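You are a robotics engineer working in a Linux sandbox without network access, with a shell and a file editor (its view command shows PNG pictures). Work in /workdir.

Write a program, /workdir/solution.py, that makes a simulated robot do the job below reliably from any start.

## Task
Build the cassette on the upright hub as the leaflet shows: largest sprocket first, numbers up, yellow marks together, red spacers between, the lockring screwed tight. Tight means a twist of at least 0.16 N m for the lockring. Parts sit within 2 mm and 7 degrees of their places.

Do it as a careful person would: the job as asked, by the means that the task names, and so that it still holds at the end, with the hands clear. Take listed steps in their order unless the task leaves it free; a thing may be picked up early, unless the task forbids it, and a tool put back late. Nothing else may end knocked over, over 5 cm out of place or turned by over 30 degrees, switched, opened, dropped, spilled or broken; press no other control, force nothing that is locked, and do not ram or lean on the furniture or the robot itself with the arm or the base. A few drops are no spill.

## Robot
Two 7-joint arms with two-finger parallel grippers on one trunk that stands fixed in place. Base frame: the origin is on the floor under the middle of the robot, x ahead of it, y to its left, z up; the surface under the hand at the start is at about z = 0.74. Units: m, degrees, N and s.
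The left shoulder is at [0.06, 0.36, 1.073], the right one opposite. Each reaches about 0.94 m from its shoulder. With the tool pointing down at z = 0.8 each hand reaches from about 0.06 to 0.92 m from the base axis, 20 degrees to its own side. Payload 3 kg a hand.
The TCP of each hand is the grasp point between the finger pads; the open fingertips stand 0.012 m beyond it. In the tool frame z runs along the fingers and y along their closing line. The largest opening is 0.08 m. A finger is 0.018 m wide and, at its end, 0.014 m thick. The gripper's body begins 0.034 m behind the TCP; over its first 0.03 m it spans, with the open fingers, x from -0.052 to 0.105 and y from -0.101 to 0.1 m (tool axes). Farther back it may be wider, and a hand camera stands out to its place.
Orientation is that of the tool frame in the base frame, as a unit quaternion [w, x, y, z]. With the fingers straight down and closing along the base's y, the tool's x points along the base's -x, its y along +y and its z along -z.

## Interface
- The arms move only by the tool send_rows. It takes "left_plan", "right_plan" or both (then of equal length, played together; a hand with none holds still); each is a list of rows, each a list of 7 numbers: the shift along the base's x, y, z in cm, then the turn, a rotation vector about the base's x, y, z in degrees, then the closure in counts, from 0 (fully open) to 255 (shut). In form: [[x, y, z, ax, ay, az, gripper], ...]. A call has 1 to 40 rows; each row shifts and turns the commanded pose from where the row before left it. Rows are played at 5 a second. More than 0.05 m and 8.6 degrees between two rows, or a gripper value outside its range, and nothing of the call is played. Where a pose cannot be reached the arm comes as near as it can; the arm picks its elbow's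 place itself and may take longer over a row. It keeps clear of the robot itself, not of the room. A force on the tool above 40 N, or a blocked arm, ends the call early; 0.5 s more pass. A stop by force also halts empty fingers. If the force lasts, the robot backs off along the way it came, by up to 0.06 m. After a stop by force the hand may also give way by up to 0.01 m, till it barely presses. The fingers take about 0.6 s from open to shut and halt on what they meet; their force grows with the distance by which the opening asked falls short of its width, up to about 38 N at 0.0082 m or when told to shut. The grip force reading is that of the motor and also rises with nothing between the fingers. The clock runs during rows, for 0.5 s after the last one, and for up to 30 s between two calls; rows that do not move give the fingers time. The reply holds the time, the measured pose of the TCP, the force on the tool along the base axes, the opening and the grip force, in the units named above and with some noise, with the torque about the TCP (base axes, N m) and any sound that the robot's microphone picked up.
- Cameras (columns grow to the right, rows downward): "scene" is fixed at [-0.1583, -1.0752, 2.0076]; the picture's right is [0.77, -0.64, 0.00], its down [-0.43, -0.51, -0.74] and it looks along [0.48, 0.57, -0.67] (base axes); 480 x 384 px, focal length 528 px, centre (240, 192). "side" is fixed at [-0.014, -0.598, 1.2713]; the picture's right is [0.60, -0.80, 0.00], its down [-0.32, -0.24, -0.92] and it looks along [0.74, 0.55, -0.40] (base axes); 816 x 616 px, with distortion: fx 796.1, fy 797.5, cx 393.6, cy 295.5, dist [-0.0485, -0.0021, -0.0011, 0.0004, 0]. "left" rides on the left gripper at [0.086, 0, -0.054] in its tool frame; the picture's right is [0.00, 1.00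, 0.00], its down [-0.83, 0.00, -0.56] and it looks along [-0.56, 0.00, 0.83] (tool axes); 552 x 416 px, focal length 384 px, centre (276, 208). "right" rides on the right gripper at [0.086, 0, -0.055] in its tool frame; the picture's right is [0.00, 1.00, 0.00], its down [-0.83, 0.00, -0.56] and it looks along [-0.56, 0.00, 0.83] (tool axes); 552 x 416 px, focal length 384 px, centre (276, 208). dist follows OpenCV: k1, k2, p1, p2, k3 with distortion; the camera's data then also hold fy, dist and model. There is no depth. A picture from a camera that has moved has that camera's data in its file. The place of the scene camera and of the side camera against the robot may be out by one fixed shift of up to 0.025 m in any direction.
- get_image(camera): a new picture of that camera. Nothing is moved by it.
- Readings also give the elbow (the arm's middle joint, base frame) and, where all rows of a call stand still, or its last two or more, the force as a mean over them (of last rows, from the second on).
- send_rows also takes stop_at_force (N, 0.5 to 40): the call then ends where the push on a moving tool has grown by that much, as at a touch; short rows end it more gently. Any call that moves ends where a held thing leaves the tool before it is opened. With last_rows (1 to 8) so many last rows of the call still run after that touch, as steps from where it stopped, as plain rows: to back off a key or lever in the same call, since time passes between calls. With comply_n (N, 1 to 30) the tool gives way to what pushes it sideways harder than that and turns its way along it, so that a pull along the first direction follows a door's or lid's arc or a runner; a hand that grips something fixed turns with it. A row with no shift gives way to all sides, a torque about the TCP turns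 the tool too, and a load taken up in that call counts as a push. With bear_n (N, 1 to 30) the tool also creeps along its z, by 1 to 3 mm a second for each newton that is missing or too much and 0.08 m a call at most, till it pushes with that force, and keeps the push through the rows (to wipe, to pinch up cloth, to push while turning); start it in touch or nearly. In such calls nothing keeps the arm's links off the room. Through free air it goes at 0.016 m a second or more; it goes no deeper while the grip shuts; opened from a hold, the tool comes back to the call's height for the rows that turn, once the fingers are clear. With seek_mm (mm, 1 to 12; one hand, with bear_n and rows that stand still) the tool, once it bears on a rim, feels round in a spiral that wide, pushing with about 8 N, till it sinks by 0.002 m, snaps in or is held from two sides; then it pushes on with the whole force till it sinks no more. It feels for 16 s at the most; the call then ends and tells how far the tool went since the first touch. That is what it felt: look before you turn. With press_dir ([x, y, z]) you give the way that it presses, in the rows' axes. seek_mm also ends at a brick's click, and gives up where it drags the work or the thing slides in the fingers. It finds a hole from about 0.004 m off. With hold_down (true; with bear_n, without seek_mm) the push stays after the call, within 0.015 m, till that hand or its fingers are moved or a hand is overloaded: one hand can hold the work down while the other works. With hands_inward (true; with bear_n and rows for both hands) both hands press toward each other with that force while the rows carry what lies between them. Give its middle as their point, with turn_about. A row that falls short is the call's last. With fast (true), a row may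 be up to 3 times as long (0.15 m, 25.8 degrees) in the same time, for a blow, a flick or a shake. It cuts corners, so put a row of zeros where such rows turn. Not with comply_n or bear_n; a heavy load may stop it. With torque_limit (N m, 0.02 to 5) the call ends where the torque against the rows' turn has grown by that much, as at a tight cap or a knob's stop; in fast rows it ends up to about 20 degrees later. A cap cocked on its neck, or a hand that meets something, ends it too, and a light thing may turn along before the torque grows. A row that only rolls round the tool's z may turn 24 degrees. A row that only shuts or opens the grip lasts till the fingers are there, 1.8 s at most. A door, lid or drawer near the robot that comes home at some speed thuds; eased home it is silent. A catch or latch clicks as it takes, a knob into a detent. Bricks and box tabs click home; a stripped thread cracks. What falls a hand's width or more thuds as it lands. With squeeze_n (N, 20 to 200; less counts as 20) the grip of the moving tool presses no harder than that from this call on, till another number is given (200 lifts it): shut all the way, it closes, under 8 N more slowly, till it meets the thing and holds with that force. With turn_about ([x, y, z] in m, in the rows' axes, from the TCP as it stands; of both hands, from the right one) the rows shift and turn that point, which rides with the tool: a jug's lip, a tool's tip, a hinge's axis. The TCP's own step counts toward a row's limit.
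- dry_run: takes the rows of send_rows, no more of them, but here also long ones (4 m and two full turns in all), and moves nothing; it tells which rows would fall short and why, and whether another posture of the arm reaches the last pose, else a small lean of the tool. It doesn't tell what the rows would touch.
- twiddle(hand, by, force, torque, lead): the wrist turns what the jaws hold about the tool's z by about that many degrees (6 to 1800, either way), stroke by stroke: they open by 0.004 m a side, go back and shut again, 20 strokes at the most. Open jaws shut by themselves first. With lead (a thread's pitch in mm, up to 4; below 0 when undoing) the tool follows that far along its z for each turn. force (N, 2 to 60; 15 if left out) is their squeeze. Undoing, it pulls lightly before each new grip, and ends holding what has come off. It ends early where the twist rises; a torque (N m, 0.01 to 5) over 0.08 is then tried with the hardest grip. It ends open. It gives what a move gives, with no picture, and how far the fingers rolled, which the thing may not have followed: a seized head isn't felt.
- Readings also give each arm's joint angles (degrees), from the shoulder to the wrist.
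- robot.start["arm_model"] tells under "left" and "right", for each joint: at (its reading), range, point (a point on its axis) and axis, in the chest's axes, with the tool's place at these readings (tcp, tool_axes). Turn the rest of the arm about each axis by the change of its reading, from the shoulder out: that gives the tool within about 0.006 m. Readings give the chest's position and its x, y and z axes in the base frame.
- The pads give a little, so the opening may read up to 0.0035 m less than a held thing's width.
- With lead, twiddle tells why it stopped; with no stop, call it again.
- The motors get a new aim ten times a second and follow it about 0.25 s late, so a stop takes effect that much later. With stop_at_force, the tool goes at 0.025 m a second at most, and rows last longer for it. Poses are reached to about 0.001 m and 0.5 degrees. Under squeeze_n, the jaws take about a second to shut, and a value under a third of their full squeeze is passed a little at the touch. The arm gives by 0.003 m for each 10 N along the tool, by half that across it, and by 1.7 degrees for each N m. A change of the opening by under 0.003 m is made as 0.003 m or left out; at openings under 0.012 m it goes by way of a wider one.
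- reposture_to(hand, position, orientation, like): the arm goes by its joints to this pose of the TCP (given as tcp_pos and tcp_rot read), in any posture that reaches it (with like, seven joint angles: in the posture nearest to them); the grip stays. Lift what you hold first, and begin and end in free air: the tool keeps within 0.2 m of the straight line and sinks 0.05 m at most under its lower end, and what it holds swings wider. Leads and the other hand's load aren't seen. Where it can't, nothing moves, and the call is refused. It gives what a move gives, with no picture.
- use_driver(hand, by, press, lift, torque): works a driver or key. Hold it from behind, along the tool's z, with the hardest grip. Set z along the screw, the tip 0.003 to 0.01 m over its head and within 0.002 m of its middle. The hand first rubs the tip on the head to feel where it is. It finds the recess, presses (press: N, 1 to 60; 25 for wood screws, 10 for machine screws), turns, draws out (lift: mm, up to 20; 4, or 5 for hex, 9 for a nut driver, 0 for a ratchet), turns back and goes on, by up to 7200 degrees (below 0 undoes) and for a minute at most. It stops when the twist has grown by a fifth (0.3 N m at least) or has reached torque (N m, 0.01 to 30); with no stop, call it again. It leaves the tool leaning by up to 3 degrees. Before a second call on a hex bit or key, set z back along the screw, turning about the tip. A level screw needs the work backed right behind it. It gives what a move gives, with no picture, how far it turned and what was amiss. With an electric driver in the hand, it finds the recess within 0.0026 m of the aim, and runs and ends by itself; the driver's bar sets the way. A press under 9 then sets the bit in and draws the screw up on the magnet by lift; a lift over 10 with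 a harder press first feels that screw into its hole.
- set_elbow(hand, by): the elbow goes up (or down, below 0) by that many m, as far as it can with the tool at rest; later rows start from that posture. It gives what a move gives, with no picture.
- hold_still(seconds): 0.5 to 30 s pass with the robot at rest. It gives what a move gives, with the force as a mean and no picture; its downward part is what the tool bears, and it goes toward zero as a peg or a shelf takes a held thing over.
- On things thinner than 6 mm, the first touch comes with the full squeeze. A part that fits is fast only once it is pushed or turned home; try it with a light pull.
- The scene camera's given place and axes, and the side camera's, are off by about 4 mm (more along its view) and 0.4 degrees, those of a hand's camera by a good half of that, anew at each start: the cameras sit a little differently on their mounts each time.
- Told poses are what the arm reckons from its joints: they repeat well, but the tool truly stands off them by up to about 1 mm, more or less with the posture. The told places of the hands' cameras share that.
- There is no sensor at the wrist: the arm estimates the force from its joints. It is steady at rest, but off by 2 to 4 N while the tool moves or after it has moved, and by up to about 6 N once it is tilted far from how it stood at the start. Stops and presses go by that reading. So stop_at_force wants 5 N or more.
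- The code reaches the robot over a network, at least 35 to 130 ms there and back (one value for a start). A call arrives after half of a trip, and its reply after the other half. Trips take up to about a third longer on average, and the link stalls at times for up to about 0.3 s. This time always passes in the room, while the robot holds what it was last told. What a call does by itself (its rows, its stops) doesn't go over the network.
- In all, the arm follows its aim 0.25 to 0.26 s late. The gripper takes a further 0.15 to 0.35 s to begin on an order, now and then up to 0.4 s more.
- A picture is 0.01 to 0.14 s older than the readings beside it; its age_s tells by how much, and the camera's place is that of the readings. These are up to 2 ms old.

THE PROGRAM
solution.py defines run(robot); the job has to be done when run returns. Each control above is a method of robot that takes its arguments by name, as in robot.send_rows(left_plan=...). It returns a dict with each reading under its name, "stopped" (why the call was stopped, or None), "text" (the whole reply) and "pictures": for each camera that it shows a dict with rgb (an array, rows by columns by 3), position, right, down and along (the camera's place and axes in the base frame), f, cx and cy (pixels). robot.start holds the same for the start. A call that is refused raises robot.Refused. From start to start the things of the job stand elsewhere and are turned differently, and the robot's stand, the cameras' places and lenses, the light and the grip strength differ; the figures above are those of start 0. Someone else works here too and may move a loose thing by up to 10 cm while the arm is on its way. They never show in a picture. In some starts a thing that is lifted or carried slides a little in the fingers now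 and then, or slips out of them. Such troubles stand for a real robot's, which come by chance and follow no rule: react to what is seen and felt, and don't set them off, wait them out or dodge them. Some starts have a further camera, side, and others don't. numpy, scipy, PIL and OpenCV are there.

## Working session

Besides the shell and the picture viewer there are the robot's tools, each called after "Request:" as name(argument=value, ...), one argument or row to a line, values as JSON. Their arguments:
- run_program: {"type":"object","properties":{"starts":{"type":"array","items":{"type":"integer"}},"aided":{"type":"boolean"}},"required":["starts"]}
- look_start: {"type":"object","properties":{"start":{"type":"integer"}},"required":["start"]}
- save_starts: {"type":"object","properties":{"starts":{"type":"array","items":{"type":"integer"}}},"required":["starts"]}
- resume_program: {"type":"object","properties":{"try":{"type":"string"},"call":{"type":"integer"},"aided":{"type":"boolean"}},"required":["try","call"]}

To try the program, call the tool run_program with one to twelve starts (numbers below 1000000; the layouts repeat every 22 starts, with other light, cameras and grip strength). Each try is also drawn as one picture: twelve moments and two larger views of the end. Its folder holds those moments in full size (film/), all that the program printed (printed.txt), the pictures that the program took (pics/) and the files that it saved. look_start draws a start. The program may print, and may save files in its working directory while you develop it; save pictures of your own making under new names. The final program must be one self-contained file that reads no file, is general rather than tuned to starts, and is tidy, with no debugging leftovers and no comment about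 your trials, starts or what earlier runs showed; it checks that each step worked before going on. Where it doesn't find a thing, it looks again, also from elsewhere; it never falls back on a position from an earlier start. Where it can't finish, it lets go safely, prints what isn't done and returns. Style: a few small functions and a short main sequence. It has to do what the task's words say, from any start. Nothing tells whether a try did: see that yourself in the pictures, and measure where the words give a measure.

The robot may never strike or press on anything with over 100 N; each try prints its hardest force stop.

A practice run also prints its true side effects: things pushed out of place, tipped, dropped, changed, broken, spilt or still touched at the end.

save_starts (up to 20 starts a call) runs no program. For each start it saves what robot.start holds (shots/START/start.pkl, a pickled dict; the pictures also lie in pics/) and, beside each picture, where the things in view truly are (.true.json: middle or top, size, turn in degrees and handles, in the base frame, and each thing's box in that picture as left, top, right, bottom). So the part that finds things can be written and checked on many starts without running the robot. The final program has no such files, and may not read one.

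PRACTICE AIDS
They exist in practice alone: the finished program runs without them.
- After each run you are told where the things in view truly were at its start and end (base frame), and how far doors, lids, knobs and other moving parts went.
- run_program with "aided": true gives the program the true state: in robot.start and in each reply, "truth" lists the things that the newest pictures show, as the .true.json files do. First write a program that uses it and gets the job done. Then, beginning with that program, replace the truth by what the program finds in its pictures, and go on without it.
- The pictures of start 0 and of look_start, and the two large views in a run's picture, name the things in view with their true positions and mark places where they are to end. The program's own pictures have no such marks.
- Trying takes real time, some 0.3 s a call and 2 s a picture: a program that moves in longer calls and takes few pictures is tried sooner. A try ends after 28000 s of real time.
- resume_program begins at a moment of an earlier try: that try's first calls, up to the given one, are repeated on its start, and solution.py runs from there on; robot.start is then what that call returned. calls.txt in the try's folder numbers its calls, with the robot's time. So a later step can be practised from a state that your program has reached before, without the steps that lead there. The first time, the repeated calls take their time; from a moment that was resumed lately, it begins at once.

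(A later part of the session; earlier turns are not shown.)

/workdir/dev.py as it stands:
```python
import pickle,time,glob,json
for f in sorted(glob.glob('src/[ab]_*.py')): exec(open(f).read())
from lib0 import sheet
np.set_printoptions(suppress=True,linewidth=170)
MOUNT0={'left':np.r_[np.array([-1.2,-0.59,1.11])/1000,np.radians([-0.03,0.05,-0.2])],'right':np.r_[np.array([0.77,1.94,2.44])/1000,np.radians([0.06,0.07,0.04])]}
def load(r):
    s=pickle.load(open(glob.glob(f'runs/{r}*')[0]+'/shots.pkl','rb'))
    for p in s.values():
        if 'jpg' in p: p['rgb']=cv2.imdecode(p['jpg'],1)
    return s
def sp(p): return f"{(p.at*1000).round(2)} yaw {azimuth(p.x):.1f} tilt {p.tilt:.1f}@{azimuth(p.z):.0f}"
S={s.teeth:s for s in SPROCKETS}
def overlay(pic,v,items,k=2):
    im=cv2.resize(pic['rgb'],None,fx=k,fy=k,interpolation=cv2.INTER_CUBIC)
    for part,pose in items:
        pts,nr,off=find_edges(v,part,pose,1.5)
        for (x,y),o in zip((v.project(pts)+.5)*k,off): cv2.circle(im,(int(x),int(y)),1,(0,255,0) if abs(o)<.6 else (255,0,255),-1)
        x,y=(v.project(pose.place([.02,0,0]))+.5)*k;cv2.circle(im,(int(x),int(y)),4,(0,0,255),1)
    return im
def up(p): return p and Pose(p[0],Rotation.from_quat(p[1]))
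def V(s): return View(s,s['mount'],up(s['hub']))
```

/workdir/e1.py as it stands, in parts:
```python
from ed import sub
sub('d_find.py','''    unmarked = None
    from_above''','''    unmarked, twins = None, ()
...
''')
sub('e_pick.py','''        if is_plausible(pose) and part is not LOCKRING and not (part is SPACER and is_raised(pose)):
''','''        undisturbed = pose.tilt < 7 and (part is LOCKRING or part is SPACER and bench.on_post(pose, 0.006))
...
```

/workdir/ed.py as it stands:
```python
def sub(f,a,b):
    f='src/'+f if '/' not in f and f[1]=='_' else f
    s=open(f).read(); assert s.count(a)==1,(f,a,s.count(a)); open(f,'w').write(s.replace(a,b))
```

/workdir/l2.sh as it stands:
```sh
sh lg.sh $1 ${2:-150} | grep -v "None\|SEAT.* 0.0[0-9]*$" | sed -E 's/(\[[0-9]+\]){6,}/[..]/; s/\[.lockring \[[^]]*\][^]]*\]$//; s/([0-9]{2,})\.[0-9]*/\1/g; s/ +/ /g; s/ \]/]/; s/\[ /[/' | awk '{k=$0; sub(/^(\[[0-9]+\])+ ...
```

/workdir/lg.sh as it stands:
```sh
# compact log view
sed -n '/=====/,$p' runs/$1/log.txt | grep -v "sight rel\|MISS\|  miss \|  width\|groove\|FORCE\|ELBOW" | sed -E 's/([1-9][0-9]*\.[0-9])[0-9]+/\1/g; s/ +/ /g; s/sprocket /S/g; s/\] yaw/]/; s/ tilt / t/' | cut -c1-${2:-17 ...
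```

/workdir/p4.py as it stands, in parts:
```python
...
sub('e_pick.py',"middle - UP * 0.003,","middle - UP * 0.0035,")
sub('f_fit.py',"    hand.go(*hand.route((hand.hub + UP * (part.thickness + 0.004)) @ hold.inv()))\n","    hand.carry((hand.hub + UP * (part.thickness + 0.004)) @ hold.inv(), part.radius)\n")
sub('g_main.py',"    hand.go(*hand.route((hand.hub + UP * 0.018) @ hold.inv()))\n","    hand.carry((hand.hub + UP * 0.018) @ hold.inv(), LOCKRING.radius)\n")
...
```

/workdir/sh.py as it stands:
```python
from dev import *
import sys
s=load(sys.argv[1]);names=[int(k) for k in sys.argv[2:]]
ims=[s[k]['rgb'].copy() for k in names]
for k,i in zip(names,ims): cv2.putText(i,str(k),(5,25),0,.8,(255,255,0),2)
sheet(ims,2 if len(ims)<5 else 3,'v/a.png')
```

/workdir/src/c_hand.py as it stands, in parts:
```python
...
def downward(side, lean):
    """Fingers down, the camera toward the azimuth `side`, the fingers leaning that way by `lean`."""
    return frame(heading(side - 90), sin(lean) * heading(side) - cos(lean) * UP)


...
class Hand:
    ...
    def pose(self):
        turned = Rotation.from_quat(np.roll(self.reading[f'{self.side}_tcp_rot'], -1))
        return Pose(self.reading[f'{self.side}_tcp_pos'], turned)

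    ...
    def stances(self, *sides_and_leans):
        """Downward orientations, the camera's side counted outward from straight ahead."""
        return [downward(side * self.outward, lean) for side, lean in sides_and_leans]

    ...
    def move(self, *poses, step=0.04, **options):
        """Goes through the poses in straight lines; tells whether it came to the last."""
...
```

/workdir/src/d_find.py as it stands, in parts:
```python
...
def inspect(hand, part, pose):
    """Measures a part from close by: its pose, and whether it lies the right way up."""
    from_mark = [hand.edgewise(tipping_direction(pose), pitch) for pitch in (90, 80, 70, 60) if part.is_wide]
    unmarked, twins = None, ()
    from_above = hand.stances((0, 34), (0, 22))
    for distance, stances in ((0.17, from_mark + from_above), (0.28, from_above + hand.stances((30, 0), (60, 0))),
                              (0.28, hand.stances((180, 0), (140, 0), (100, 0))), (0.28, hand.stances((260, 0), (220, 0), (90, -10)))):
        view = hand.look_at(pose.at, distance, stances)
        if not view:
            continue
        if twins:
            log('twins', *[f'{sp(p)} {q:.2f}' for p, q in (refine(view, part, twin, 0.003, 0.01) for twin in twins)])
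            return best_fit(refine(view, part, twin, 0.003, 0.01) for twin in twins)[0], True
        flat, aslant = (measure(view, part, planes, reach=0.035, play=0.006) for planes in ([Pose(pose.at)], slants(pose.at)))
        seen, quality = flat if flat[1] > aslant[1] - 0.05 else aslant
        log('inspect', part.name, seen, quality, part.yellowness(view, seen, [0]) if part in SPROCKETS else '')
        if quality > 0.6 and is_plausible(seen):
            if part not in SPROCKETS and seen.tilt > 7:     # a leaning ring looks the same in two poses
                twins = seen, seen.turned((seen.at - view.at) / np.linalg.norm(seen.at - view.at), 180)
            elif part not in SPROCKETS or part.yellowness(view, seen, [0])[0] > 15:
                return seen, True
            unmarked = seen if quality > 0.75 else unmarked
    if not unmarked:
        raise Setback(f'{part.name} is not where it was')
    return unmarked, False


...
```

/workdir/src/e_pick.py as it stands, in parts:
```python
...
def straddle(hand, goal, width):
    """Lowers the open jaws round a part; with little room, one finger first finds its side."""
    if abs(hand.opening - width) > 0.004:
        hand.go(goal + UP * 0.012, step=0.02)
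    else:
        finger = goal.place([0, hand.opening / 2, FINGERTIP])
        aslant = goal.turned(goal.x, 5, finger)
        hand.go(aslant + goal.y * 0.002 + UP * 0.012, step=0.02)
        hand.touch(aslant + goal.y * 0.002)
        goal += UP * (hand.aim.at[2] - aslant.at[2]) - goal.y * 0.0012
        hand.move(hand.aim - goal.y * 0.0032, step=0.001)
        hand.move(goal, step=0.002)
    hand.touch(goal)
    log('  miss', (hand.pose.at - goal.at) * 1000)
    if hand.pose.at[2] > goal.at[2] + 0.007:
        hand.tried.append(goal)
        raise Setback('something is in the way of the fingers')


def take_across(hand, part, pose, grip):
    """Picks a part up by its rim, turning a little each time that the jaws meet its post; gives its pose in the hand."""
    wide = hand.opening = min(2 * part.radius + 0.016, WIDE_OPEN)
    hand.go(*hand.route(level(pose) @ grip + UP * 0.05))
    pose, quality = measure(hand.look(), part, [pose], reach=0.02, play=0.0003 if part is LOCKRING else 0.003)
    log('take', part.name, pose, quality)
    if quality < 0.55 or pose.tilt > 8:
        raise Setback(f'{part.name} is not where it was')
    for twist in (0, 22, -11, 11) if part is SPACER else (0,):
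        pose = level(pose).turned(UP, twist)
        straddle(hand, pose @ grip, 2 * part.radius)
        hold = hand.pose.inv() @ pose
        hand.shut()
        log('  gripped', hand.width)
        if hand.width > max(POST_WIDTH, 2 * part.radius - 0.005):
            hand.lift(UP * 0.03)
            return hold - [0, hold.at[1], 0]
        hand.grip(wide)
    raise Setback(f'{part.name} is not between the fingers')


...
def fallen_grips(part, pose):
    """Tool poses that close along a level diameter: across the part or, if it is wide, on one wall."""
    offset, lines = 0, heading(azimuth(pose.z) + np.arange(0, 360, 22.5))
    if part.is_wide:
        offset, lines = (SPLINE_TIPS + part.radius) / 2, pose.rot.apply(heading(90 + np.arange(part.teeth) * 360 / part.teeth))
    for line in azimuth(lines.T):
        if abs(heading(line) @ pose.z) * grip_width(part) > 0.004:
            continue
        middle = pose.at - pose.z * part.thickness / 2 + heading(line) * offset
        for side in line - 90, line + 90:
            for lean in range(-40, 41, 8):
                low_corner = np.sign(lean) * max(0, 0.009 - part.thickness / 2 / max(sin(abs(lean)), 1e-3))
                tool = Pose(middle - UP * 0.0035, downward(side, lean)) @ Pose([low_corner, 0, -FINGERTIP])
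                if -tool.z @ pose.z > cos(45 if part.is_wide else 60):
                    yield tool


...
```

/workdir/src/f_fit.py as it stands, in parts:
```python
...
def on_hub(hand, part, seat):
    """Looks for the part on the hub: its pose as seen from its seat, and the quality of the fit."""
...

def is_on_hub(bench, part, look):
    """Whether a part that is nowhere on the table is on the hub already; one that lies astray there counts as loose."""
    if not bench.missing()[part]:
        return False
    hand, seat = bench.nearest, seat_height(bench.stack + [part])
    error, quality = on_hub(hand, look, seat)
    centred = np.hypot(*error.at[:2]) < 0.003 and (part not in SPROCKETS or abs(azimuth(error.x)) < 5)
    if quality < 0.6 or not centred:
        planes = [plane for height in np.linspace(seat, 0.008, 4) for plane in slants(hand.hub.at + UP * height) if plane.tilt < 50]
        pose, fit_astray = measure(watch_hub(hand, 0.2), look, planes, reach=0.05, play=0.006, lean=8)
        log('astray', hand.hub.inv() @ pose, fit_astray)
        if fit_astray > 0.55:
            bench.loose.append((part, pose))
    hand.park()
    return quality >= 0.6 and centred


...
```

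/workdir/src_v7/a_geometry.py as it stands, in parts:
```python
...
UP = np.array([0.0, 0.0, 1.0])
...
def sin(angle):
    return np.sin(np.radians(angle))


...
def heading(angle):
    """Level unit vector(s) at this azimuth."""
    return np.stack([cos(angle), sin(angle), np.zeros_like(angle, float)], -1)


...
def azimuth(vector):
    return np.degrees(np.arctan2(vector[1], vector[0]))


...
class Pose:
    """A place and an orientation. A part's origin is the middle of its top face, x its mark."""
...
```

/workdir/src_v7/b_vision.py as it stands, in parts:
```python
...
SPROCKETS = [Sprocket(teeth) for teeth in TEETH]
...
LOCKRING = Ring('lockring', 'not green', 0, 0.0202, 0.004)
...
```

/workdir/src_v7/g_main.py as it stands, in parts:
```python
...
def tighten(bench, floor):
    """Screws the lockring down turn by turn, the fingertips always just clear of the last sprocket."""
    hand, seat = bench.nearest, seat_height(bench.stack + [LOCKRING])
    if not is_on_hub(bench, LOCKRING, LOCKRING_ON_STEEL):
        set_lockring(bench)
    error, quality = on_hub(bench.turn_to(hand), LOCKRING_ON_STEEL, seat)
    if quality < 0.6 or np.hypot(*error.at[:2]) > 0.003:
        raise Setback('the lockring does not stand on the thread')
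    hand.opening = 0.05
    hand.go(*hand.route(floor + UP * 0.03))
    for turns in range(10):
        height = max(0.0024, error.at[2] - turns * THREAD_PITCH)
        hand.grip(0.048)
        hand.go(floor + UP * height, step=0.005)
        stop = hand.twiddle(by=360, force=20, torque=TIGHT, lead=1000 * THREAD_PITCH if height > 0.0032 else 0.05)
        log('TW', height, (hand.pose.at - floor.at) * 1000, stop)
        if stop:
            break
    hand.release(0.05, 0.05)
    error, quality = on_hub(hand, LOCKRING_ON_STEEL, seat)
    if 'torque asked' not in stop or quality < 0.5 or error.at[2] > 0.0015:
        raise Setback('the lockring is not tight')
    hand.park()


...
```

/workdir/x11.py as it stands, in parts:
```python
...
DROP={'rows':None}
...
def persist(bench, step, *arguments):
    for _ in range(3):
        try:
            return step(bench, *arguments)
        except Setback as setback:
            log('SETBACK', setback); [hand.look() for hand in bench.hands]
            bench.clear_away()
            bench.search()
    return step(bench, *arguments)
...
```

```bash
cd /workdir; grep "ELBOW\|=====" runs/048_start32/log.txt | sed 's/^\(\[[0-9]*\]\)*//' | cut -c1-130 | sed 's/  */ /g' | grep -v "ELBOW home"| awk '/=====/{printf "%s %s\n",$2,$3;next}{print}' | head -70; sh l2.sh 048_start32 | sed -n '/===== lockring/,$p'; for s in 33 34 35; do grep -h "^TW\|SEAT lock" runs/048_start$s/log.txt | tail -2 | cut -c1-150; done
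```

```text
 ELBOW [0.124, 0.3629, 1.3931] [0.58 0.36 1.05] home [0.124, 0.3629, 1.3931] [0. 0. 0. 0. 0. 0. 0.]
 ELBOW [0.1233, 0.364, 1.393] [0.58 0.36 1.05] home [0.1233, 0.364, 1.393] [ 0. -0. -1. 0. 0. -0. -0.]
 ELBOW [0.2969, 0.3971, 1.2941] [0.7 0.41 0.83] home [0.125, 0.3609, 1.393] [-8. 0. 8. -0. 0. 0. -0.]
 ELBOW [0.2241, 0.363, 1.3549] [0.71 0.36 1.02] home [0.123, 0.362, 1.3939] [-4. -0. 4. 0. 0. -0. 0.]
sprocket 28
 ELBOW [0.3651, 0.3801, 1.1889] [0.84 0.49 0.86] home [0.124, 0.364, 1.393] [ 2. -0. -2. 0. -0. -0. 0.]
 ELBOW [0.123, 0.363, 1.3927] [0.58 0.36 1.05] home [0.123, 0.363, 1.3927] [-2. -0. 2. 0. 0. -0. -0.]
spacer [
 ELBOW [0.123, 0.363, 1.3929] [0.58 0.36 1.05] home [0.123, 0.363, 1.3929] [-2. -0. 2. 0. 0. -0. -0.]
sprocket 26
 ELBOW [0.1229, 0.3629, 1.3932] [0.58 0.36 1.05] home [0.1229, 0.3629, 1.3932] [-3. -0. 3. 0. 0. -0. -0.]
 ELBOW [0.125, 0.3621, 1.3929] [0.58 0.36 1.05] home [0.125, 0.3621, 1.3929] [-3. 0. 3. -0. 0. 0. -0.]
spacer [615.78
 ELBOW [0.124, 0.3621, 1.393] [0.58 0.36 1.05] home [0.124, 0.3621, 1.393] [-2. -0. 3. 0. 0. 0. 0.]
sprocket 24
 ELBOW [0.1239, 0.3631, 1.3929] [0.58 0.36 1.05] home [0.1239, 0.3631, 1.3929] [-2. -0. 2. 0. 0. -0. -0.]
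 ELBOW [0.1231, 0.3631, 1.3941] [0.58 0.36 1.05] home [0.1231, 0.3631, 1.3941] [-3. -0. 3. 0. 0. -0. -0.]
spacer [
 ELBOW [0.1241, 0.3621, 1.3931] [0.58 0.36 1.05] home [0.1241, 0.3621, 1.3931] [-3. -0. 3. 0. 0. 0. -0.]
sprocket 22
 ELBOW [0.124, 0.3722, 1.3932] [0.58 0.36 1.05] home [0.124, 0.366, 1.3929] [ 10. -0. -10. 0. -0. 0. 1.]
 ELBOW [0.125, 0.3651, 1.3931] [0.58 0.36 1.05] home [0.125, 0.3651, 1.3931] [ 7. 0. -7. -0. -1. 0. 0.]
spacer [
 ELBOW [0.1231, 0.3659, 1.3932] [0.58 0.36 1.05] home [0.1231, 0.3659, 1.3932] [ 8. -0. -8. 0. -0. -0. 1.]
sprocket 20
 ELBOW [0.1231, 0.3659, 1.393] [0.58 0.36 1.05] home [0.1231, 0.3659, 1.393] [ 7. -0. -7. 0. -1. -0. 1.]
 ELBOW [0.124, 0.3658, 1.3931] [0.58 0.36 1.05] home [0.124, 0.3658, 1.3931] [ 9. -0. -8. 0. -1. 0. 1.]
spacer [630.63
 ELBOW [0.124, 0.3679, 1.393] [0.58 0.36 1.05] home [0.124, 0.3679, 1.393] [ 16. -0. -15. -0. -1. 0. 1.]
 ELBOW [0.123, 0.3691, 1.393] [0.58 0.36 1.05] home [0.123, 0.3691, 1.393] [ 16. -1. -16. 0. -1. -0. 1.]
sprocket 18
 ELBOW [0.3371, 0.4059, 1.24] [0.73 0.41 0.79] home [0.1238, 0.3602, 1.3928] [-10. -0. 10. 0. 1. 0. -0.]
 ELBOW [0.1249, 0.359, 1.3931] [0.58 0.36 1.05] home [0.1249, 0.359, 1.3931] [-12. 0. 12. -0. 1. 0. -1.]
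spacer [627.26
 ELBOW [0.123, 0.3621, 1.393] [0.58 0.36 1.05] home [0.123, 0.3621, 1.393] [-4. -0. 4. 0. 0. -0. -0.]
 ELBOW [0.1241, 0.3618, 1.393] [0.58 0.36 1.05] home [0.1241, 0.3618, 1.393] [-5. 0. 5. 0. 0. -0. -0.]
sprocket 16
 ELBOW [0.1232, 0.3618, 1.393] [0.58 0.36 1.05] home [0.1232, 0.3618, 1.393] [-5. -0. 5. 0. 0. -0. -1.]
spacer [633.12
 ELBOW [0.293, 0.3749, 1.3011] [0.63 0.44 0.8 ] home [0.1239, 0.365, 1.3932] [ 5. -0. -5. -0. 0. 0. 0.]
 ELBOW [0.1229, 0.3649, 1.393] [0.58 0.36 1.05] home [0.1229, 0.3649, 1.393] [ 4. -0. -4. 0. 0. -0. 0.]
sprocket 14
 ELBOW [0.124, 0.3642, 1.3931] [0.58 0.36 1.05] home [0.124, 0.3642, 1.3931] [ 2. -0. -2. -0. 0. 0. 0.]
 ELBOW [0.122, 0.3639, 1.394] [0.58 0.36 1.05] home [0.122, 0.3639, 1.394] [ 2. -0. -2. 0. -0. -1. 0.]
spacer [636.01
 ELBOW [0.2991, 0.4241, 1.2869] [0.64 0.52 0.79] home [0.124, 0.362, 1.3931] [-5. 0. 5. -0. 0. 0. -0.]
 ELBOW [0.123, 0.3609, 1.3931] [0.58 0.36 1.05] home [0.123, 0.3609, 1.3931] [-6. -0. 6. 0. 0. -0. -0.]
sprocket 12
 ELBOW [0.3219, 0.4821, 1.2249] [0.73 0.52 0.8 ] home [0.1231, 0.3601, 1.394] [-11. -0. 11. 0. 0. -0. -0.]
 ELBOW [0.124, 0.3589, 1.3928] [0.58 0.36 1.05] home [0.124, 0.3589, 1.3928] [-13. 0. 13. 0. 1. -0. -1.]
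 ELBOW [0.1231, 0.3591, 1.3931] [0.58 0.36 1.05] home [0.1231, 0.3591, 1.3931] [-13. -0. 13. 0. 1. -0. -1.]
lockring [647.29
 ELBOW [0.123, 0.352, 1.3929] [0.58 0.36 1.05] home [0.123, 0.3631, 1.3928] [-2. -0. 2. 0. 0. -0. 0.]
 ELBOW [0.1219, 0.364, 1.3939] [0.58 0.36 1.05] home [0.1219, 0.364, 1.3939] [ 0. -0. -0. 0. -0. -0. 0.]
 ELBOW [0.125, 0.363, 1.393] [0.58 0.36 1.05] home [0.125, 0.363, 1.393] [-0. 0. 0. -0. -0. 0. 0.]
 ELBOW [0.1231, 0.3531, 1.3929] [0.58 0.36 1.05] home [0.1239, 0.363, 1.393] [-2. 0. 2. 0. 0. 0. -0.]
===== lockring [647 170 748] 0.0 t2.0@123
grip lockring side 135 lean -0.0
[143]take lockring [649 167 748] -179 t4.2@-55 0.7
 gripped 0.0391
ring [-0. 0.15 5.0] -0.3 t0.0@-27
[144]SEAT lockring [-2.6 1.3 5.1] 0.0 t1.8 5 0.78
SETBACK the lockring does not stand on the thread
[151][152][153][154]survey missing ['lockring'] []
[155]SEAT lockring [-2.4 1.6 5.1] 0.4 t2.4 3 0.73
TW 0.005 [1.0 -0.36 4.4] 
TW 0.004 [0.87 -0.06 2.7] 
TW 0.003 [0.97 0.14 2.8] 
TW 0.0024 [0.77 -0.26 1.7] 
TW 0.0024 [0.87 -0.56 1.4] 
TW 0.0024 [0.97 1.5 2.3] the twist at the wrist rose to the torque asked for
[157]SEAT lockring [-0.77 -0.16 -0.75] 0.3 t1.1 109 0.87
END
TW 0.0024 [ 0.99 -0.22  2.3 ] the twist at the wrist rose to the torque asked for
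[132]SEAT lockring [-0.44 -0.01 -0.17] yaw 1.2 tilt 1.5 67 0.92
TW 0.0024 [0.42 0.29 1.8 ] the twist at the wrist rose to the torque asked for
[154]SEAT lockring [-0.3  -0.12  0.04] yaw 0.8 tilt 0.6 62 0.9
TW 0.0024 [-0.76 -0.12  1.5 ] the twist at the wrist rose to the torque asked for
[140]SEAT lockring [-0.67  0.02 -0.41] yaw 0.0 tilt 0.7 78 0.95
```

```bash
cd /workdir; for r in 046_start12 047_start10 047_start12 047_start13; do echo "## $r"; grep -A9 "take sprocket 18 \[6[0-4]" runs/$r/log.txt | sed 's/^\(\[[0-9]*\]\)*//; s/  */ /g' | grep -v "sight\|survey\|SETB\|=====\|inspect\|^grip\|suspect\|^--"| cut -c1-120 | head -24; done
```

```text
## 046_start12
take sprocket 18 [611.26 -28.99 742.41] yaw -59.5 tilt 0.2@87 1.0
 MISS left [1.34 1.49 1.85] 0.5293 [612.6 -27.5 756.2]
 miss [ 0.22 -1.15 1.19]
 gripped 0.0767
 MISS left [-1.38 -0.55 -3.71] 0.5371 [609.6 -30.7 777.2]
 MISS left [0.41 0.1 2.84] 0.3575 [767.9 34.9 909.3]
 reached [-0.41 -0.11 -3.16] yaw -0.4 tilt 0.1@107 release -0.015
## 047_start10
take sprocket 18 [612.71 45.41 742.86] yaw 0.7 tilt 0.3@92 1.0
 left t=1585.4 [612.5 48.1 757.1] F[-0.1, -0.8, 0.8] w0.0801 stopped in row 7 (left hand): FORCE
 miss [ 0.35 0.38 -0.96]
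 gripped 0.0
GAVE UP sprocket 18 sprocket 18 is not between the fingers
 left t=1610.0 [599.3 502.7 978. ] F[2.7, -1.6, 1.0] w0.0798 stopped in row 9 (left hand): the arm was blocked (forearm 
 left t=1612.3 [600.2 506.4 976.7] F[2.9, -1.3, 1.6] w0.0798 stopped in row 3 (left hand): the arm was blocked
## 047_start12
take sprocket 18 [612.62 -27.4 742.22] yaw -26.0 tilt 0.4@67 1.0
 left t=1462.0 [613.4 -23.8 756.5] F[0.0, -0.2, -0.5] w0.0799 stopped in row 7 (left hand): FORCE
 miss [ 0.2 0.03 -0.96]
 left t=1469.6 [612.7 -28.2 753.8] F[-0.7, -1.9, 0.3] w0.0 stopped in row 2 (left hand): the held thing left the tool
 gripped 0.0
take sprocket 18 [616.41 -25.99 741.93] yaw -30.4 tilt 0.4@89 1.0
 MISS left [-0.05 -0.2 2.43] 0.5052 [616.6 -23. 756.3]
 MISS left [0.59 1.39 1.83] 0.8772 [617. -24.6 755.7]
 MISS left [ 0.19 -1.31 1.67] 0.3671 [616.5 -28.5 752.1]
 miss [ 0.29 -1.31 1.47]
 gripped 0.0767
 MISS left [-0.81 -0.81 -4.33] 0.4897 [615.5 -28. 776.1]
 left t=1575.5 [749.1 26.3 926.6] F[-0.9, -1.8, -0.4] w0.0526 stopped in row 24 (left hand): the held thing left the too
SLIP [749.1 26.3 926.6] yaw 43.6 tilt 179.6@145
GAVE UP sprocket 18 the left hand did not finish its move
## 047_start13
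take sprocket 18 [642.45 43.26 741.76] yaw -115.6 tilt 0.2@66 1.0
 right t=2643.8 [645.6 46. 756.6] F[-1.1, 1.1, -0.3] w0.0799 stopped in row 7 (right hand): FORCE
 miss [-0.33 -0.29 -0.46]
 right t=2649.6 [641.4 42.8 754. ] F[-0.9, 2.0, -1.7] w0.0571 stopped in row 4 (right hand): the held thing left the too
 gripped 0.0
take sprocket 18 [641.22 41.87 741.97] yaw -120.3 tilt 0.2@53 1.0
 right t=2714.1 [644.6 44.1 756.6] F[-1.0, 1.8, -1.1] w0.0799 stopped in row 8 (right hand): FORCE
 miss [ 0.36 0.13 -0.26]
 gripped 0.0
fallen grip [624.13 33.81 750.03] yaw 141.6 tilt 180.0@0 hits 0 0
 left t=2792.3 [625.8 36.7 756.4] F[1.1, 0.5, 1.0] w0.0799 stopped in row 8 (left hand): FORCE
```

```bash
cd /workdir; python - <<'E'
from ed import sub
sub('e_pick.py',"""        goal += UP * (hand.aim.at[2] - aslant.at[2]) - goal.y * 0.0012
        hand.move(hand.aim - goal.y * 0.0032, step=0.001)
        hand.move(goal, step=0.002)
""","""        goal, higher = goal - goal.y * 0.0012, hand.aim.at[2] - aslant.at[2]
        hand.move(hand.aim - goal.y * 0.0032, step=0.001)
        hand.move(goal + UP * higher, step=0.002)
""")
sub('e_pick.py',"""    offset, lines = 0, heading(azimuth(pose.z) + np.arange(0, 360, 22.5))
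""","""    offset, lines = 0, heading(azimuth(pose.z) + np.arange(0, 360, 22.5))
    depth = 0.0035 + 0.007 * sin(pose.tilt) * (part in SPROCKETS)       # the outermost tooth may lie downhill
""")
sub('e_pick.py',"Pose(middle - UP * 0.0035, downward","Pose(middle - UP * depth, downward")
sub('d_find.py',"""    unmarked, twins = None, ()
    from_above = hand.stances((0, 34), (0, 22))
""","""    from_above = [downward(azimuth(pose.at - hand.shoulder), lean) for lean in (34, 22)]
    unmarked, twins = None, ()
""")
sub('f_fit.py',"""def is_on_hub(bench, part, look):""","""def is_threaded(part, error, quality):
    \"\"\"Whether a part, as `on_hub` has measured it, is in line with the hub.\"\"\"
    centred = np.hypot(*error.at[:2]) < (0.005 if part is LOCKRING else 0.003)
    return quality > 0.6 and centred and (part not in SPROCKETS or abs(azimuth(error.x)) < 5)


def is_on_hub(bench, part, look):""")
sub('f_fit.py',"""    error, quality = on_hub(hand, look, seat)
    centred = np.hypot(*error.at[:2]) < 0.003 and (part not in SPROCKETS or abs(azimuth(error.x)) < 5)
    if quality < 0.6 or not centred:
""","""    threaded = is_threaded(part, *on_hub(hand, look, seat))
    if not threaded:
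""")
sub('f_fit.py',"pose, fit_astray = measure","pose, quality = measure")
sub('f_fit.py',"pose, fit_astray)","pose, quality)")
sub('f_fit.py',"if fit_astray > 0.55","if quality > 0.55")
sub('f_fit.py',"    return quality >= 0.6 and centred\n","    return threaded\n")
sub('f_fit.py',"    if quality < 0.6 or np.hypot(*error.at[:2]) > 0.003:\n","    if not is_threaded(LOCKRING, error, quality):\n")
E
sed -i '$d' x11.py; echo 'SEED=5;WHICH=(10,12,14,15,16,17);RANGE={True:(2,16),False:(4,28)}' >> x11.py; sed -i 's/for _ in range(3):/for _ in range(4):/' x11.py; python mk.py x11.py
cat > l3.sh <<'E'
sh l2.sh $1 130 | awk '/DROP|left the tool|SETBACK|GAVE/{f=1} f{print} /SEAT/{ if (f && $NF>0.5 && ($5+0)<2) f=0 }' | grep -v "^grip\|^SLIP\|did not finish\|^ suspect\|inspect.* 0\.[0-5][0-9]* \(\[.*\)\?$" | sed -E 's/\[\.\.\]survey missing (\[[^]]*\]).*/miss \1/; s/stopped in row [0-9]* \([a-z]* hand\): //' | cut -c1-100
E
```

```text
Traceback (most recent call last):
  File "<stdin>", line 36, in <module>
  File "/workdir/ed.py", line 3, in sub
    s=open(f).read(); assert s.count(a)==1,(f,a,s.count(a)); open(f,'w').write(s.replace(a,b))
                             ^^^^^^^^^^^^^
AssertionError: ('src/f_fit.py', '    if quality < 0.6 or np.hypot(*error.at[:2]) > 0.003:\n', 0)
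```

Request:
run_program(
  starts=[12,13,14],
)

```text
start 12: the program ran to its end; ended at 2891 s after 1390 calls; force stops 2, the hardest at 40 N; side effects: none; picture: runs/049_start12/film.png
truly, at the start (base frame, m): cassette sprocket middle [0.828, 0.416, 0.775], turned -70.0 degrees; cassette sprocket middle [0.825, 0.256, 0.775], turned -69.0 degrees; cassette sprocket middle [0.703, 0.446, 0.775], turned -90.0 degrees; cassette sprocket middle [0.702, 0.34, 0.775], turned -106.0 degrees; cassette sprocket middle [0.7, 0.228, 0.775], turned -122.0 degrees; spacer ring middle [0.605, 0.442, 0.775], turned -91.0 degrees; spacer ring middle [0.604, 0.367, 0.775], turned -91.0 degrees; spacer ring middle [0.603, 0.292, 0.775], turned -91.0 degrees; spacer ring middle [0.602, 0.217, 0.775], turned -91.0 degrees; cassette sprocket middle [0.868, -0.203, 0.775], turned -100.0 degrees; cassette sprocket middle [0.864, -0.363, 0.775], turned -98.0 degrees; cassette sprocket middle [0.737, -0.209, 0.775], turned -123.0 degrees; cassette sprocket middle [0.739, -0.35, 0.775], turned -123.0 degrees; spacer ring middle [0.646, -0.164, 0.775], turned -92.0 degrees; spacer ring middle [0.644, -0.239, 0.775], turned -92.0 degrees; spacer ring middle [0.642, -0.314, 0.775], turned -92.0 degrees
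truly, at the end (base frame, m): cassette sprocket middle [0.768, 0.035, 0.865], turned -90.0 degrees; cassette sprocket middle [0.768, 0.035, 0.878], turned -91.0 degrees; cassette sprocket middle [0.768, 0.035, 0.899], turned -89.0 degrees; cassette sprocket middle [0.768, 0.035, 0.886], turned -90.0 degrees; cassette sprocket middle [0.768, 0.035, 0.894], turned -90.0 degrees; spacer ring middle [0.768, 0.035, 0.897], turned 92.0 degrees; spacer ring middle [0.768, 0.035, 0.884], turned -95.0 degrees; spacer ring middle [0.768, 0.035, 0.892], turned -91.0 degrees; spacer ring middle [0.768, 0.035, 0.888], turned -92.0 degrees; cassette sprocket middle [0.768, 0.035, 0.874], turned -90.0 degrees; cassette sprocket middle [0.768, 0.035, 0.869], turned -90.0 degrees; cassette sprocket middle [0.768, 0.035, 0.882], turned -91.0 degrees; cassette sprocket middle [0.768, 0.035, 0.89], turned -91.0 degrees; spacer ring middle [0.768, 0.035, 0.867], turned -91.0 degrees; spacer ring middle [0.768, 0.035, 0.88], turned -92.0 degrees; spacer ring middle [0.768, 0.035, 0.871], turned -90.0 degrees
A part has slipped from the left hand
A part has slipped from the left hand
A part has slipped from the right hand
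A part has slipped from the left hand
A part has slipped from the left hand
A part has slipped from the left hand
A part has slipped from the left hand

start 13: the program ran to its end; ended at 2622 s after 1448 calls; force stops 2, the hardest at 40 N; side effects: cog on the floor; picture: runs/049_start13/film.png
truly, at the start (base frame, m): cassette sprocket middle [0.857, 0.369, 0.775], turned -69.0 degrees; cassette sprocket middle [0.857, 0.209, 0.775], turned -68.0 degrees; cassette sprocket middle [0.732, 0.397, 0.775], turned -89.0 degrees; cassette sprocket middle [0.732, 0.291, 0.775], turned -105.0 degrees; cassette sprocket middle [0.732, 0.179, 0.775], turned -121.0 degrees; spacer ring middle [0.634, 0.392, 0.775], turned -90.0 degrees; spacer ring middle [0.634, 0.317, 0.775], turned -90.0 degrees; spacer ring middle [0.634, 0.242, 0.775], turned -90.0 degrees; spacer ring middle [0.634, 0.167, 0.775], turned -90.0 degrees; cassette sprocket middle [0.829, -0.192, 0.775], turned -97.0 degrees; cassette sprocket middle [0.833, -0.352, 0.775], turned -95.0 degrees; cassette sprocket middle [0.699, -0.205, 0.775], turned -121.0 degrees; cassette sprocket middle [0.707, -0.345, 0.775], turned -120.0 degrees; spacer ring middle [0.606, -0.164, 0.775], turned -89.0 degrees; spacer ring middle [0.607, -0.239, 0.775], turned -89.0 degrees; spacer ring middle [0.609, -0.314, 0.775], turned -89.0 degrees
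truly, at the end (base frame, m): cassette sprocket middle [0.768, -0.015, 0.865], turned -91.0 degrees; cassette sprocket middle [0.769, -0.015, 0.878], turned -90.0 degrees; cassette sprocket middle [0.772, -0.01, 0.899], turned -89.0 degrees; cassette sprocket middle [0.386, -0.194, 0.001], turned -172.0 degrees; cassette sprocket middle [0.768, -0.015, 0.893], turned -91.0 degrees; spacer ring middle [0.768, -0.015, 0.88], turned -91.0 degrees; spacer ring middle [0.768, -0.015, 0.871], turned -90.0 degrees; spacer ring middle [0.768, -0.015, 0.867], turned -90.0 degrees; spacer ring middle [0.768, -0.015, 0.876], turned -91.0 degrees; cassette sprocket middle [0.768, -0.015, 0.874], turned -89.0 degrees; cassette sprocket middle [0.768, -0.015, 0.869], turned -90.0 degrees; cassette sprocket middle [0.768, -0.015, 0.882], turned -91.0 degrees; cassette sprocket middle [0.768, -0.015, 0.889], turned -90.0 degrees; spacer ring middle [0.768, -0.015, 0.887], turned -90.0 degrees; spacer ring middle [0.768, -0.015, 0.884], turned -90.0 degrees; spacer ring middle [0.768, -0.015, 0.891], turned -89.0 degrees
A part has slipped from the left hand
A part has slipped from the right hand
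A part has slipped from the left hand
A part has slipped from the right hand
A part has slipped from the left hand

start 14: the program ran to its end; ended at 3996 s after 1996 calls; force stops 0; side effects: none; picture: runs/049_start14/film.png
truly, at the start (base frame, m): cassette sprocket middle [0.83, 0.384, 0.775], turned -64.0 degrees; cassette sprocket middle [0.844, 0.225, 0.775], turned -63.0 degrees; cassette sprocket middle [0.703, 0.401, 0.775], turned -84.0 degrees; cassette sprocket middle [0.712, 0.296, 0.775], turned -100.0 degrees; cassette sprocket middle [0.722, 0.184, 0.775], turned -116.0 degrees; spacer ring middle [0.605, 0.387, 0.775], turned -85.0 degrees; spacer ring middle [0.612, 0.312, 0.775], turned -85.0 degrees; spacer ring middle [0.619, 0.238, 0.775], turned -85.0 degrees; spacer ring middle [0.625, 0.163, 0.775], turned -85.0 degrees; cassette sprocket middle [0.859, -0.196, 0.775], turned -101.0 degrees; cassette sprocket middle [0.851, -0.356, 0.775], turned -99.0 degrees; cassette sprocket middle [0.728, -0.199, 0.775], turned -125.0 degrees; cassette sprocket middle [0.727, -0.339, 0.775], turned -124.0 degrees; spacer ring middle [0.638, -0.152, 0.775], turned -93.0 degrees; spacer ring middle [0.634, -0.227, 0.775], turned -93.0 degrees; spacer ring middle [0.631, -0.302, 0.775], turned -93.0 degrees
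truly, at the end (base frame, m): cassette sprocket middle [0.769, -0.015, 0.865], turned -90.0 degrees; cassette sprocket middle [0.768, -0.015, 0.878], turned -90.0 degrees; cassette sprocket middle [0.768, -0.015, 0.891], turned -90.0 degrees; cassette sprocket middle [0.611, -0.076, 0.747], turned -7.0 degrees; cassette sprocket middle [0.611, -0.075, 0.753], turned -19.0 degrees; spacer ring middle [0.768, -0.015, 0.867], turned -96.0 degrees; spacer ring middle [0.768, -0.015, 0.88], turned -112.0 degrees; spacer ring middle [0.769, -0.015, 0.876], turned -112.0 degrees; spacer ring middle [0.768, -0.015, 0.871], turned -111.0 degrees; cassette sprocket middle [0.768, -0.015, 0.874], turned -90.0 degrees; cassette sprocket middle [0.768, -0.015, 0.869], turned -89.0 degrees; cassette sprocket middle [0.768, -0.015, 0.882], turned -90.0 degrees; cassette sprocket middle [0.612, -0.075, 0.751], turned -21.0 degrees; spacer ring middle [0.768, -0.015, 0.887], turned -97.0 degrees; spacer ring middle [0.768, -0.015, 0.884], turned -89.0 degrees; spacer ring middle [0.768, -0.015, 0.889], turned -93.0 degrees
A part has slipped from the left hand
A part has slipped from the right hand
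A part has slipped from the right hand
A part has slipped from the left hand
A part has slipped from the right hand
A part has slipped from the left hand
A part has slipped from the right hand
```

```bash
cd /workdir; grep -n "0.003" src/f_fit.py; sh l3.sh 049_start14 | head -90
```

```text
14:    end, quality = measure(view, AXLE, [eyes.hub], reach=0.003, play=0.0002, lean=0.01)
24:                for pivot, twist, x, y in product(range(-16, 17, 8), (-6, 0, 6), (-0.003, 0, 0.003), (-0.002, 0, 0.002))]
25:        pose, quality = best_fit([(pose, quality)] + [refine(view, part, guess, 0.003, 4) for guess in slid])
47:    through = max(on_rim - 0.003, release + 0.0008)
130:        press(hand, azimuth(hand.hub.x) + azimuth(error.z) + 20 * attempt, seat, 2 * SPLINE_RADIUS + 0.003)
147:    centred = np.hypot(*error.at[:2]) < (0.005 if part is LOCKRING else 0.003)
DROP left [727 202 820] 138 t177@-37
[109][110][111]survey missing ['S18'] 
[112]inspect S18 [715 278 772] 173 t31@-76 1.0 [98]
===== S18 [715 278 772] 173 t31@-76
[113]inspect S18 [715 278 773] 173 t31@-76 1.0 [90]
fallen grip [715 278 777] 103 t180@0 hits 0 0
 gripped 0.0247 0.0779
SETBACK S18 is not between the fingers
[119][120][121]survey missing ['S18'] 
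[122]inspect S18 [702 287 772] -162 t31@-137 1.0 [91]
===== S18 [702 287 772] -162 t31@-137
[123]inspect S18 [702 287 772] -162 t31@-137 1.0 [94]
fallen grip [702 287 777] -137 t180@0 hits 0 0
 gripped 0.0411 0.0779
SETBACK S18 is not between the fingers
[129][130][131]survey missing ['S18'] 
[132]inspect S18 [722 291 774] -177 t33@-52 1.0 [110]
===== S18 [722 291 774] -177 t33@-52
[133]inspect S18 [722 291 774] -177 t33@-52 1.0 [110]
fallen grip [720 293 779] 128 t164@128 hits 0 0
 gripped 0.0194 0.0779
SETBACK S18 is not between the fingers
[139][140][141]survey missing ['S18'] 
[142]inspect S18 [742 277 769] 131 t25@-44 1.0 [100]
===== S18 [742 277 769] 131 t25@-44
[143]inspect S18 [742 277 769] 131 t25@-43 1.0 [102]
fallen grip [741 277 774] 136 t180@0 hits 0 0
 gripped 0.0775 0.0779
 set down [0.49 0.62 -0.78]
[144]inspect S18 [611 -72 747] 171 t8.5@87 0.9961 [107]
fallen grip [611 -71 756] -93 t156@87 hits 0 108
 gripped 0.0772 0.0779
 set down [-0.53 -0.79 -5.9]
[145]inspect S18 [610 -75 748] 84 t9.2@87 1.0 [115]
fallen grip [610 -73 756] -93 t164@87 hits 0 108
 gripped 0.0775 0.0779
 set down [0.27 -0.39 -3.0]
[146]inspect S18 [611 -74 747] -7.7 t8.7@86 1.0 [96]
fallen grip [611 -73 756] -93 t156@86 hits 0 108
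 gripped 0.077 0.0779
 set down [0.8 0.63 -6.3]
[147]inspect S18 [611 -74 748] -94 t8.9@87 1.0 [95]
fallen grip [611 -73 756] -93 t156@87 hits 0 108
 gripped 0.0767 0.0779
 set down [-0.42 0.92 3.4]
[148]inspect S18 [612 -73 747] 170 t8.6@87 1.0 [106]
fallen grip [612 -72 756] -93 t156@87 hits 0 108
 gripped 0.0772 0.0779
 set down [0.07 -0.26 -6.7]
[149]inspect S18 [611 -75 748] 83 t9.1@87 0.9962 [110]
fallen grip [611 -74 756] -92 t156@87 hits 0 108
 gripped 0.0775 0.0779
 set down [0.17 -1. -6.4]
[150]inspect S18 [611 -75 748] -4.9 t8.8@86 1.0 [97]
fallen grip [611 -74 756] -93 t156@86 hits 0 108
 gripped 0.0768 0.0779
 set down [-0.81 -0.08 1.7]
GAVE UP S18 S18 does not come to lie where it can be taken
===== spacer [628 -374 779] 88 t2.3@178
[151]take spacer [626 -376 777] 178 t1.1@-162 0.725
 gripped 0.0403
 right t=1786 [744 -71 926] F[-0.2, 1.8, 1.1] w0.0 the held thing left the tool
[157][158][159]survey missing [] ['spacer [732 -106 753] -153 t0.9@-156', 'lockring [669 1.5 748] ya
===== spacer [732 -106 753] -153 t0.9@-156
[160]inspect spacer [731 -106 753] 0.1 t3.8@-71 0.9833 
fallen grip [731 -105 761] -93 t164@86 hits 0 105
[161]inspect spacer [731 -106 753] 0.2 t5.1@-34 0.9667 
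fallen grip [731 -106 761] -78 t156@101 hits 0 99
[162]inspect spacer [731 -106 752] 0.2 t5.4@-26 0.9833 
fallen grip [731 -105 760] -93 t164@87 hits 0 109
[163]inspect spacer [731 -106 753] 0.2 t6.5@-35 0.9917 
fallen grip [731 -106 761] -80 t156@100 hits 0 98
[164]inspect spacer [731 -106 752] 0.4 t5.5@-22 0.9917 
fallen grip [731 -107 761] -67 t148@113 hits 0 115
[165]inspect spacer [731 -106 753] 0.1 t5.7@-34 0.9917 
fallen grip [731 -106 761] -78 t156@101 hits 0 98
[166]inspect spacer [731 -106 753] 0.1 t5.1@-33 0.9917 
fallen grip [731 -106 761] -78 t156@102 hits 0 100
[167]inspect spacer [731 -106 752] 0.3 t5.1@-28 0.9833 
fallen grip [731 -107 761] -72 t148@107 hits 0 113
SETBACK spacer does not come to lie where it can be taken
[173][174][175]survey missing [] ['spacer [732 -106 753] -155 t1.5@159', 'lockring [668 -1.7 748] ya
===== spacer [732 -106 753] -155 t1.5@159
[176]inspect spacer [731 -106 753] 0.1 t3.4@-67 0.9917 
fallen grip [731 -107 761] -67 t148@113 hits 0 115
[177]inspect spacer [731 -106 752] 0.3 t5.7@-25 0.9833 
fallen grip [731 -105 760] -92 t164@88 hits 0 95
[178]inspect spacer [731 -106 752] 0.4 t5.4@-26 1.0 
fallen grip [731 -105 760] -93 t164@86 hits 0 102
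[179]inspect spacer [731 -106 753] 0.2 t6.0@-28 0.9833 
```

```bash
cd /workdir; sh l3.sh 049_start13 | head -22; echo ...; sh l3.sh 049_start13 | tail -32; echo; sh l3.sh 049_start12 | tail -14
```

```text
DROP left [766 -13 916] 126 t176@-53
 left t=929 [767 -13 915] F[0.1, 0.0, 0.7] w0.0 the force on the tool passed its limit at 40 
[107][108][109]survey missing ['S18'] 
[114]SEAT S18 [-1.5 1.8 6.9] -7.5 t12 158 0.41
[115]astray [-3.2 28 -22] 178 t36@107 0.3772
SETBACK S18 was not found
[121][122][123]survey missing ['S18'] 
[124]SEAT S18 [-1.8 1.4 6.3] -8.3 t12 162 0.45
[125]astray [-13 23 -33] -175 t34@145 0.3312
SETBACK S18 was not found
[131][132][133]survey missing ['S18'] 
[134]SEAT S18 [-1.9 1.6 5.7] -7.9 t12 160 0.53
[135]astray [-14 24 -34] -174 t37@148 0.3727
SETBACK S18 was not found
[141][142][143]survey missing ['S18'] 
[144]SEAT S18 [-1.9 1.5 6.4] -8.0 t12 161 0.46
[145]astray [-14 23 -32] -175 t35@146 0.3659
GAVE UP S18 S18 was not found
===== spacer [603 -165 776] -88 t1.0@-104
[146]take spacer [605 -164 777] -178 t0.6@-179 0.7667
 gripped 0.0401
 reached [0.68 -0.09 -3.8] -0.0 t0.3@-137 release -0.0118
...
[258]astray [-6.9 35 -16] 173 t34@99 0.3725
SETBACK S12 was not found
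[264][265][266]survey missing ['S12'] 
[273]SEAT S12 [0.74 2.4 6.2] 6.0 t28 -90 0.26
[274]astray [-5.2 31 -6.1] -176 t28@81 0.3529
GAVE UP S12 S12 was not found
 pressed 5.8
===== lockring [613 -37 748] -0.1 t2.6@-88
[275]take lockring [615 -35 748] -180 t3.8@22 0.75
 gripped 0.0387
SETBACK lockring is not between the fingers
[281][282][283]survey missing [] 
===== lockring [611 -36 748] -0.0 t2.3@173
[284]take lockring [615 -35 748] 179 t3.3@32 0.7167
 gripped 0.0387
SETBACK lockring is not between the fingers
[290][291][292]survey missing [] 
===== lockring [613 -35 748] -0.0 t2.5@-93
[293]take lockring [614 -34 748] -179 t3.9@35 0.8
 gripped 0.0387
SETBACK lockring is not between the fingers
[299][300][301]survey missing [] 
===== lockring [612 -35 748] -0.0 t2.3@-111
[302]take lockring [614 -34 748] 180 t4.2@41 0.65
 gripped 0.0387
SETBACK lockring is not between the fingers
[308][309][310]survey missing [] 
===== lockring [612 -34 748] -0.1 t3.9@-101
[311]take lockring [613 -33 748] -179 t3.7@43 0.7
 gripped 0.0387
GAVE UP lockring lockring is not between the fingers
END

SETBACK lockring is not between the fingers
[244][245][246]survey missing [] 
===== lockring [612 -6.7 748] -0.0 t2.9@-120
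[247]take lockring [613 -4.5 748] -180 t4.3@37 0.8167
 gripped 0.0399
ring [-0.56 -1.0 6.0] -0.1 t0.2@-158
[248]SEAT lockring [-0.13 0.37 5.6] 0.1 t0.9 35 0.87
TW 0.0056 [-0.13 0.8 4.8] 
TW 0.0046 [-0.23 0.8 3.6] 
TW 0.0036 [0.37 -0.1 3.3] 
TW 0.0026 [0.27 0.4 1.4] 
TW 0.0024 [0.17 0.9 1.8] 
TW 0.0024 [0.07 0.7 1.9] the twist at the wrist rose to the torque asked for
[249]SEAT lockring [-0.33 -0.07 0.11] -0.0 t0.5 -133 0.93
```

```bash
cd /workdir; for k in "spacer" "lockring" "sprocket 12" "sprocket 18"; do echo "$k: $(cat runs/04[2-9]*/log.txt | grep -A4 "take $k \[" | grep "gripped" | awk '{print $2}' | sort | uniq -c | awk '{printf "%s×%s ",$2,$1}')"; done; sed -n '/\[113\]/,/\[114\]/p;/\[123\]/,/\[124\]/p;/\[143\]/,/set down/p' runs/049_start14/log.txt | cut -c1-130; python sh.py 049_start14 113 114 123 124 161 144
```

```text
spacer: 0.0×2 0.0374×4 0.0386×1 0.0393×1 0.0398×1 0.0399×1 0.04×2 0.0401×18 0.0402×9 0.0403×106 0.0405×48 0.0407×2 
lockring: 0.0384×2 0.0385×1 0.0386×1 0.0387×8 0.0388×6 0.0389×3 0.0391×2 0.0392×1 0.0394×1 0.0395×1 0.0396×3 0.0397×2 0.0398×5 0.0399×3 
sprocket 12: 0.0527×2 0.0528×3 0.0529×4 0.053×2 0.0531×11 0.0532×8 0.0533×2 0.0534×3 
sprocket 18: 0.0×4 0.0763×2 0.0766×4 0.0767×4 0.0769×2 0.077×11 0.0771×5 0.0772×2 0.0773×2 
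[113]inspect sprocket 18 [715.74 278.4  773.  ] yaw 173.1 tilt 31.4@-76 1.0 [90.97]
fallen grip [715.64 278.8  777.17] yaw 103.6 tilt 180.0@0 hits 0 0
  miss [0.03 0.18 0.13]
  gripped 0.0247 0.0779
SETBACK sprocket 18 is not between the fingers
[114][115]   ELBOW [0.122, 0.3731, 1.393] [0.58 0.36 1.05] home [0.122, 0.3731, 1.393] [ 19.  -1. -19.   1.  -2.  -0.   2.]
[123]inspect sprocket 18 [702.18 287.68 772.86] yaw -162.6 tilt 31.3@-137 1.0 [94.38]
fallen grip [702.48 287.96 777.04] yaw -137.4 tilt 180.0@0 hits 0 0
   MISS left [-1.18  1.84 -0.74] 0.1608 [701.3 289.8 926.3]
  miss [0.   0.12 0.86]
  gripped 0.0411 0.0779
SETBACK sprocket 18 is not between the fingers
[124][125]   ELBOW [0.1241, 0.389, 1.3919] [0.58 0.36 1.05] home [0.1241, 0.3648, 1.3931] [ 0. -0. -0.  0. -0.  0.  0.]
[143]inspect sprocket 18 [742.14 277.19 769.68] yaw 131.1 tilt 25.8@-43 1.0 [102.87]
fallen grip [741.89 277.43 774.41] yaw 136.6 tilt 180.0@0 hits 0 0
  miss [-0.07  0.14 -0.41]
  gripped 0.0775 0.0779
   left t=1391.3 [612.  -74.5 762. ] F[0.5, -1.2, 0.0] w0.0768   stopped in row 14 (left hand): FORCE
  set down [ 0.49  0.62 -0.78]
```

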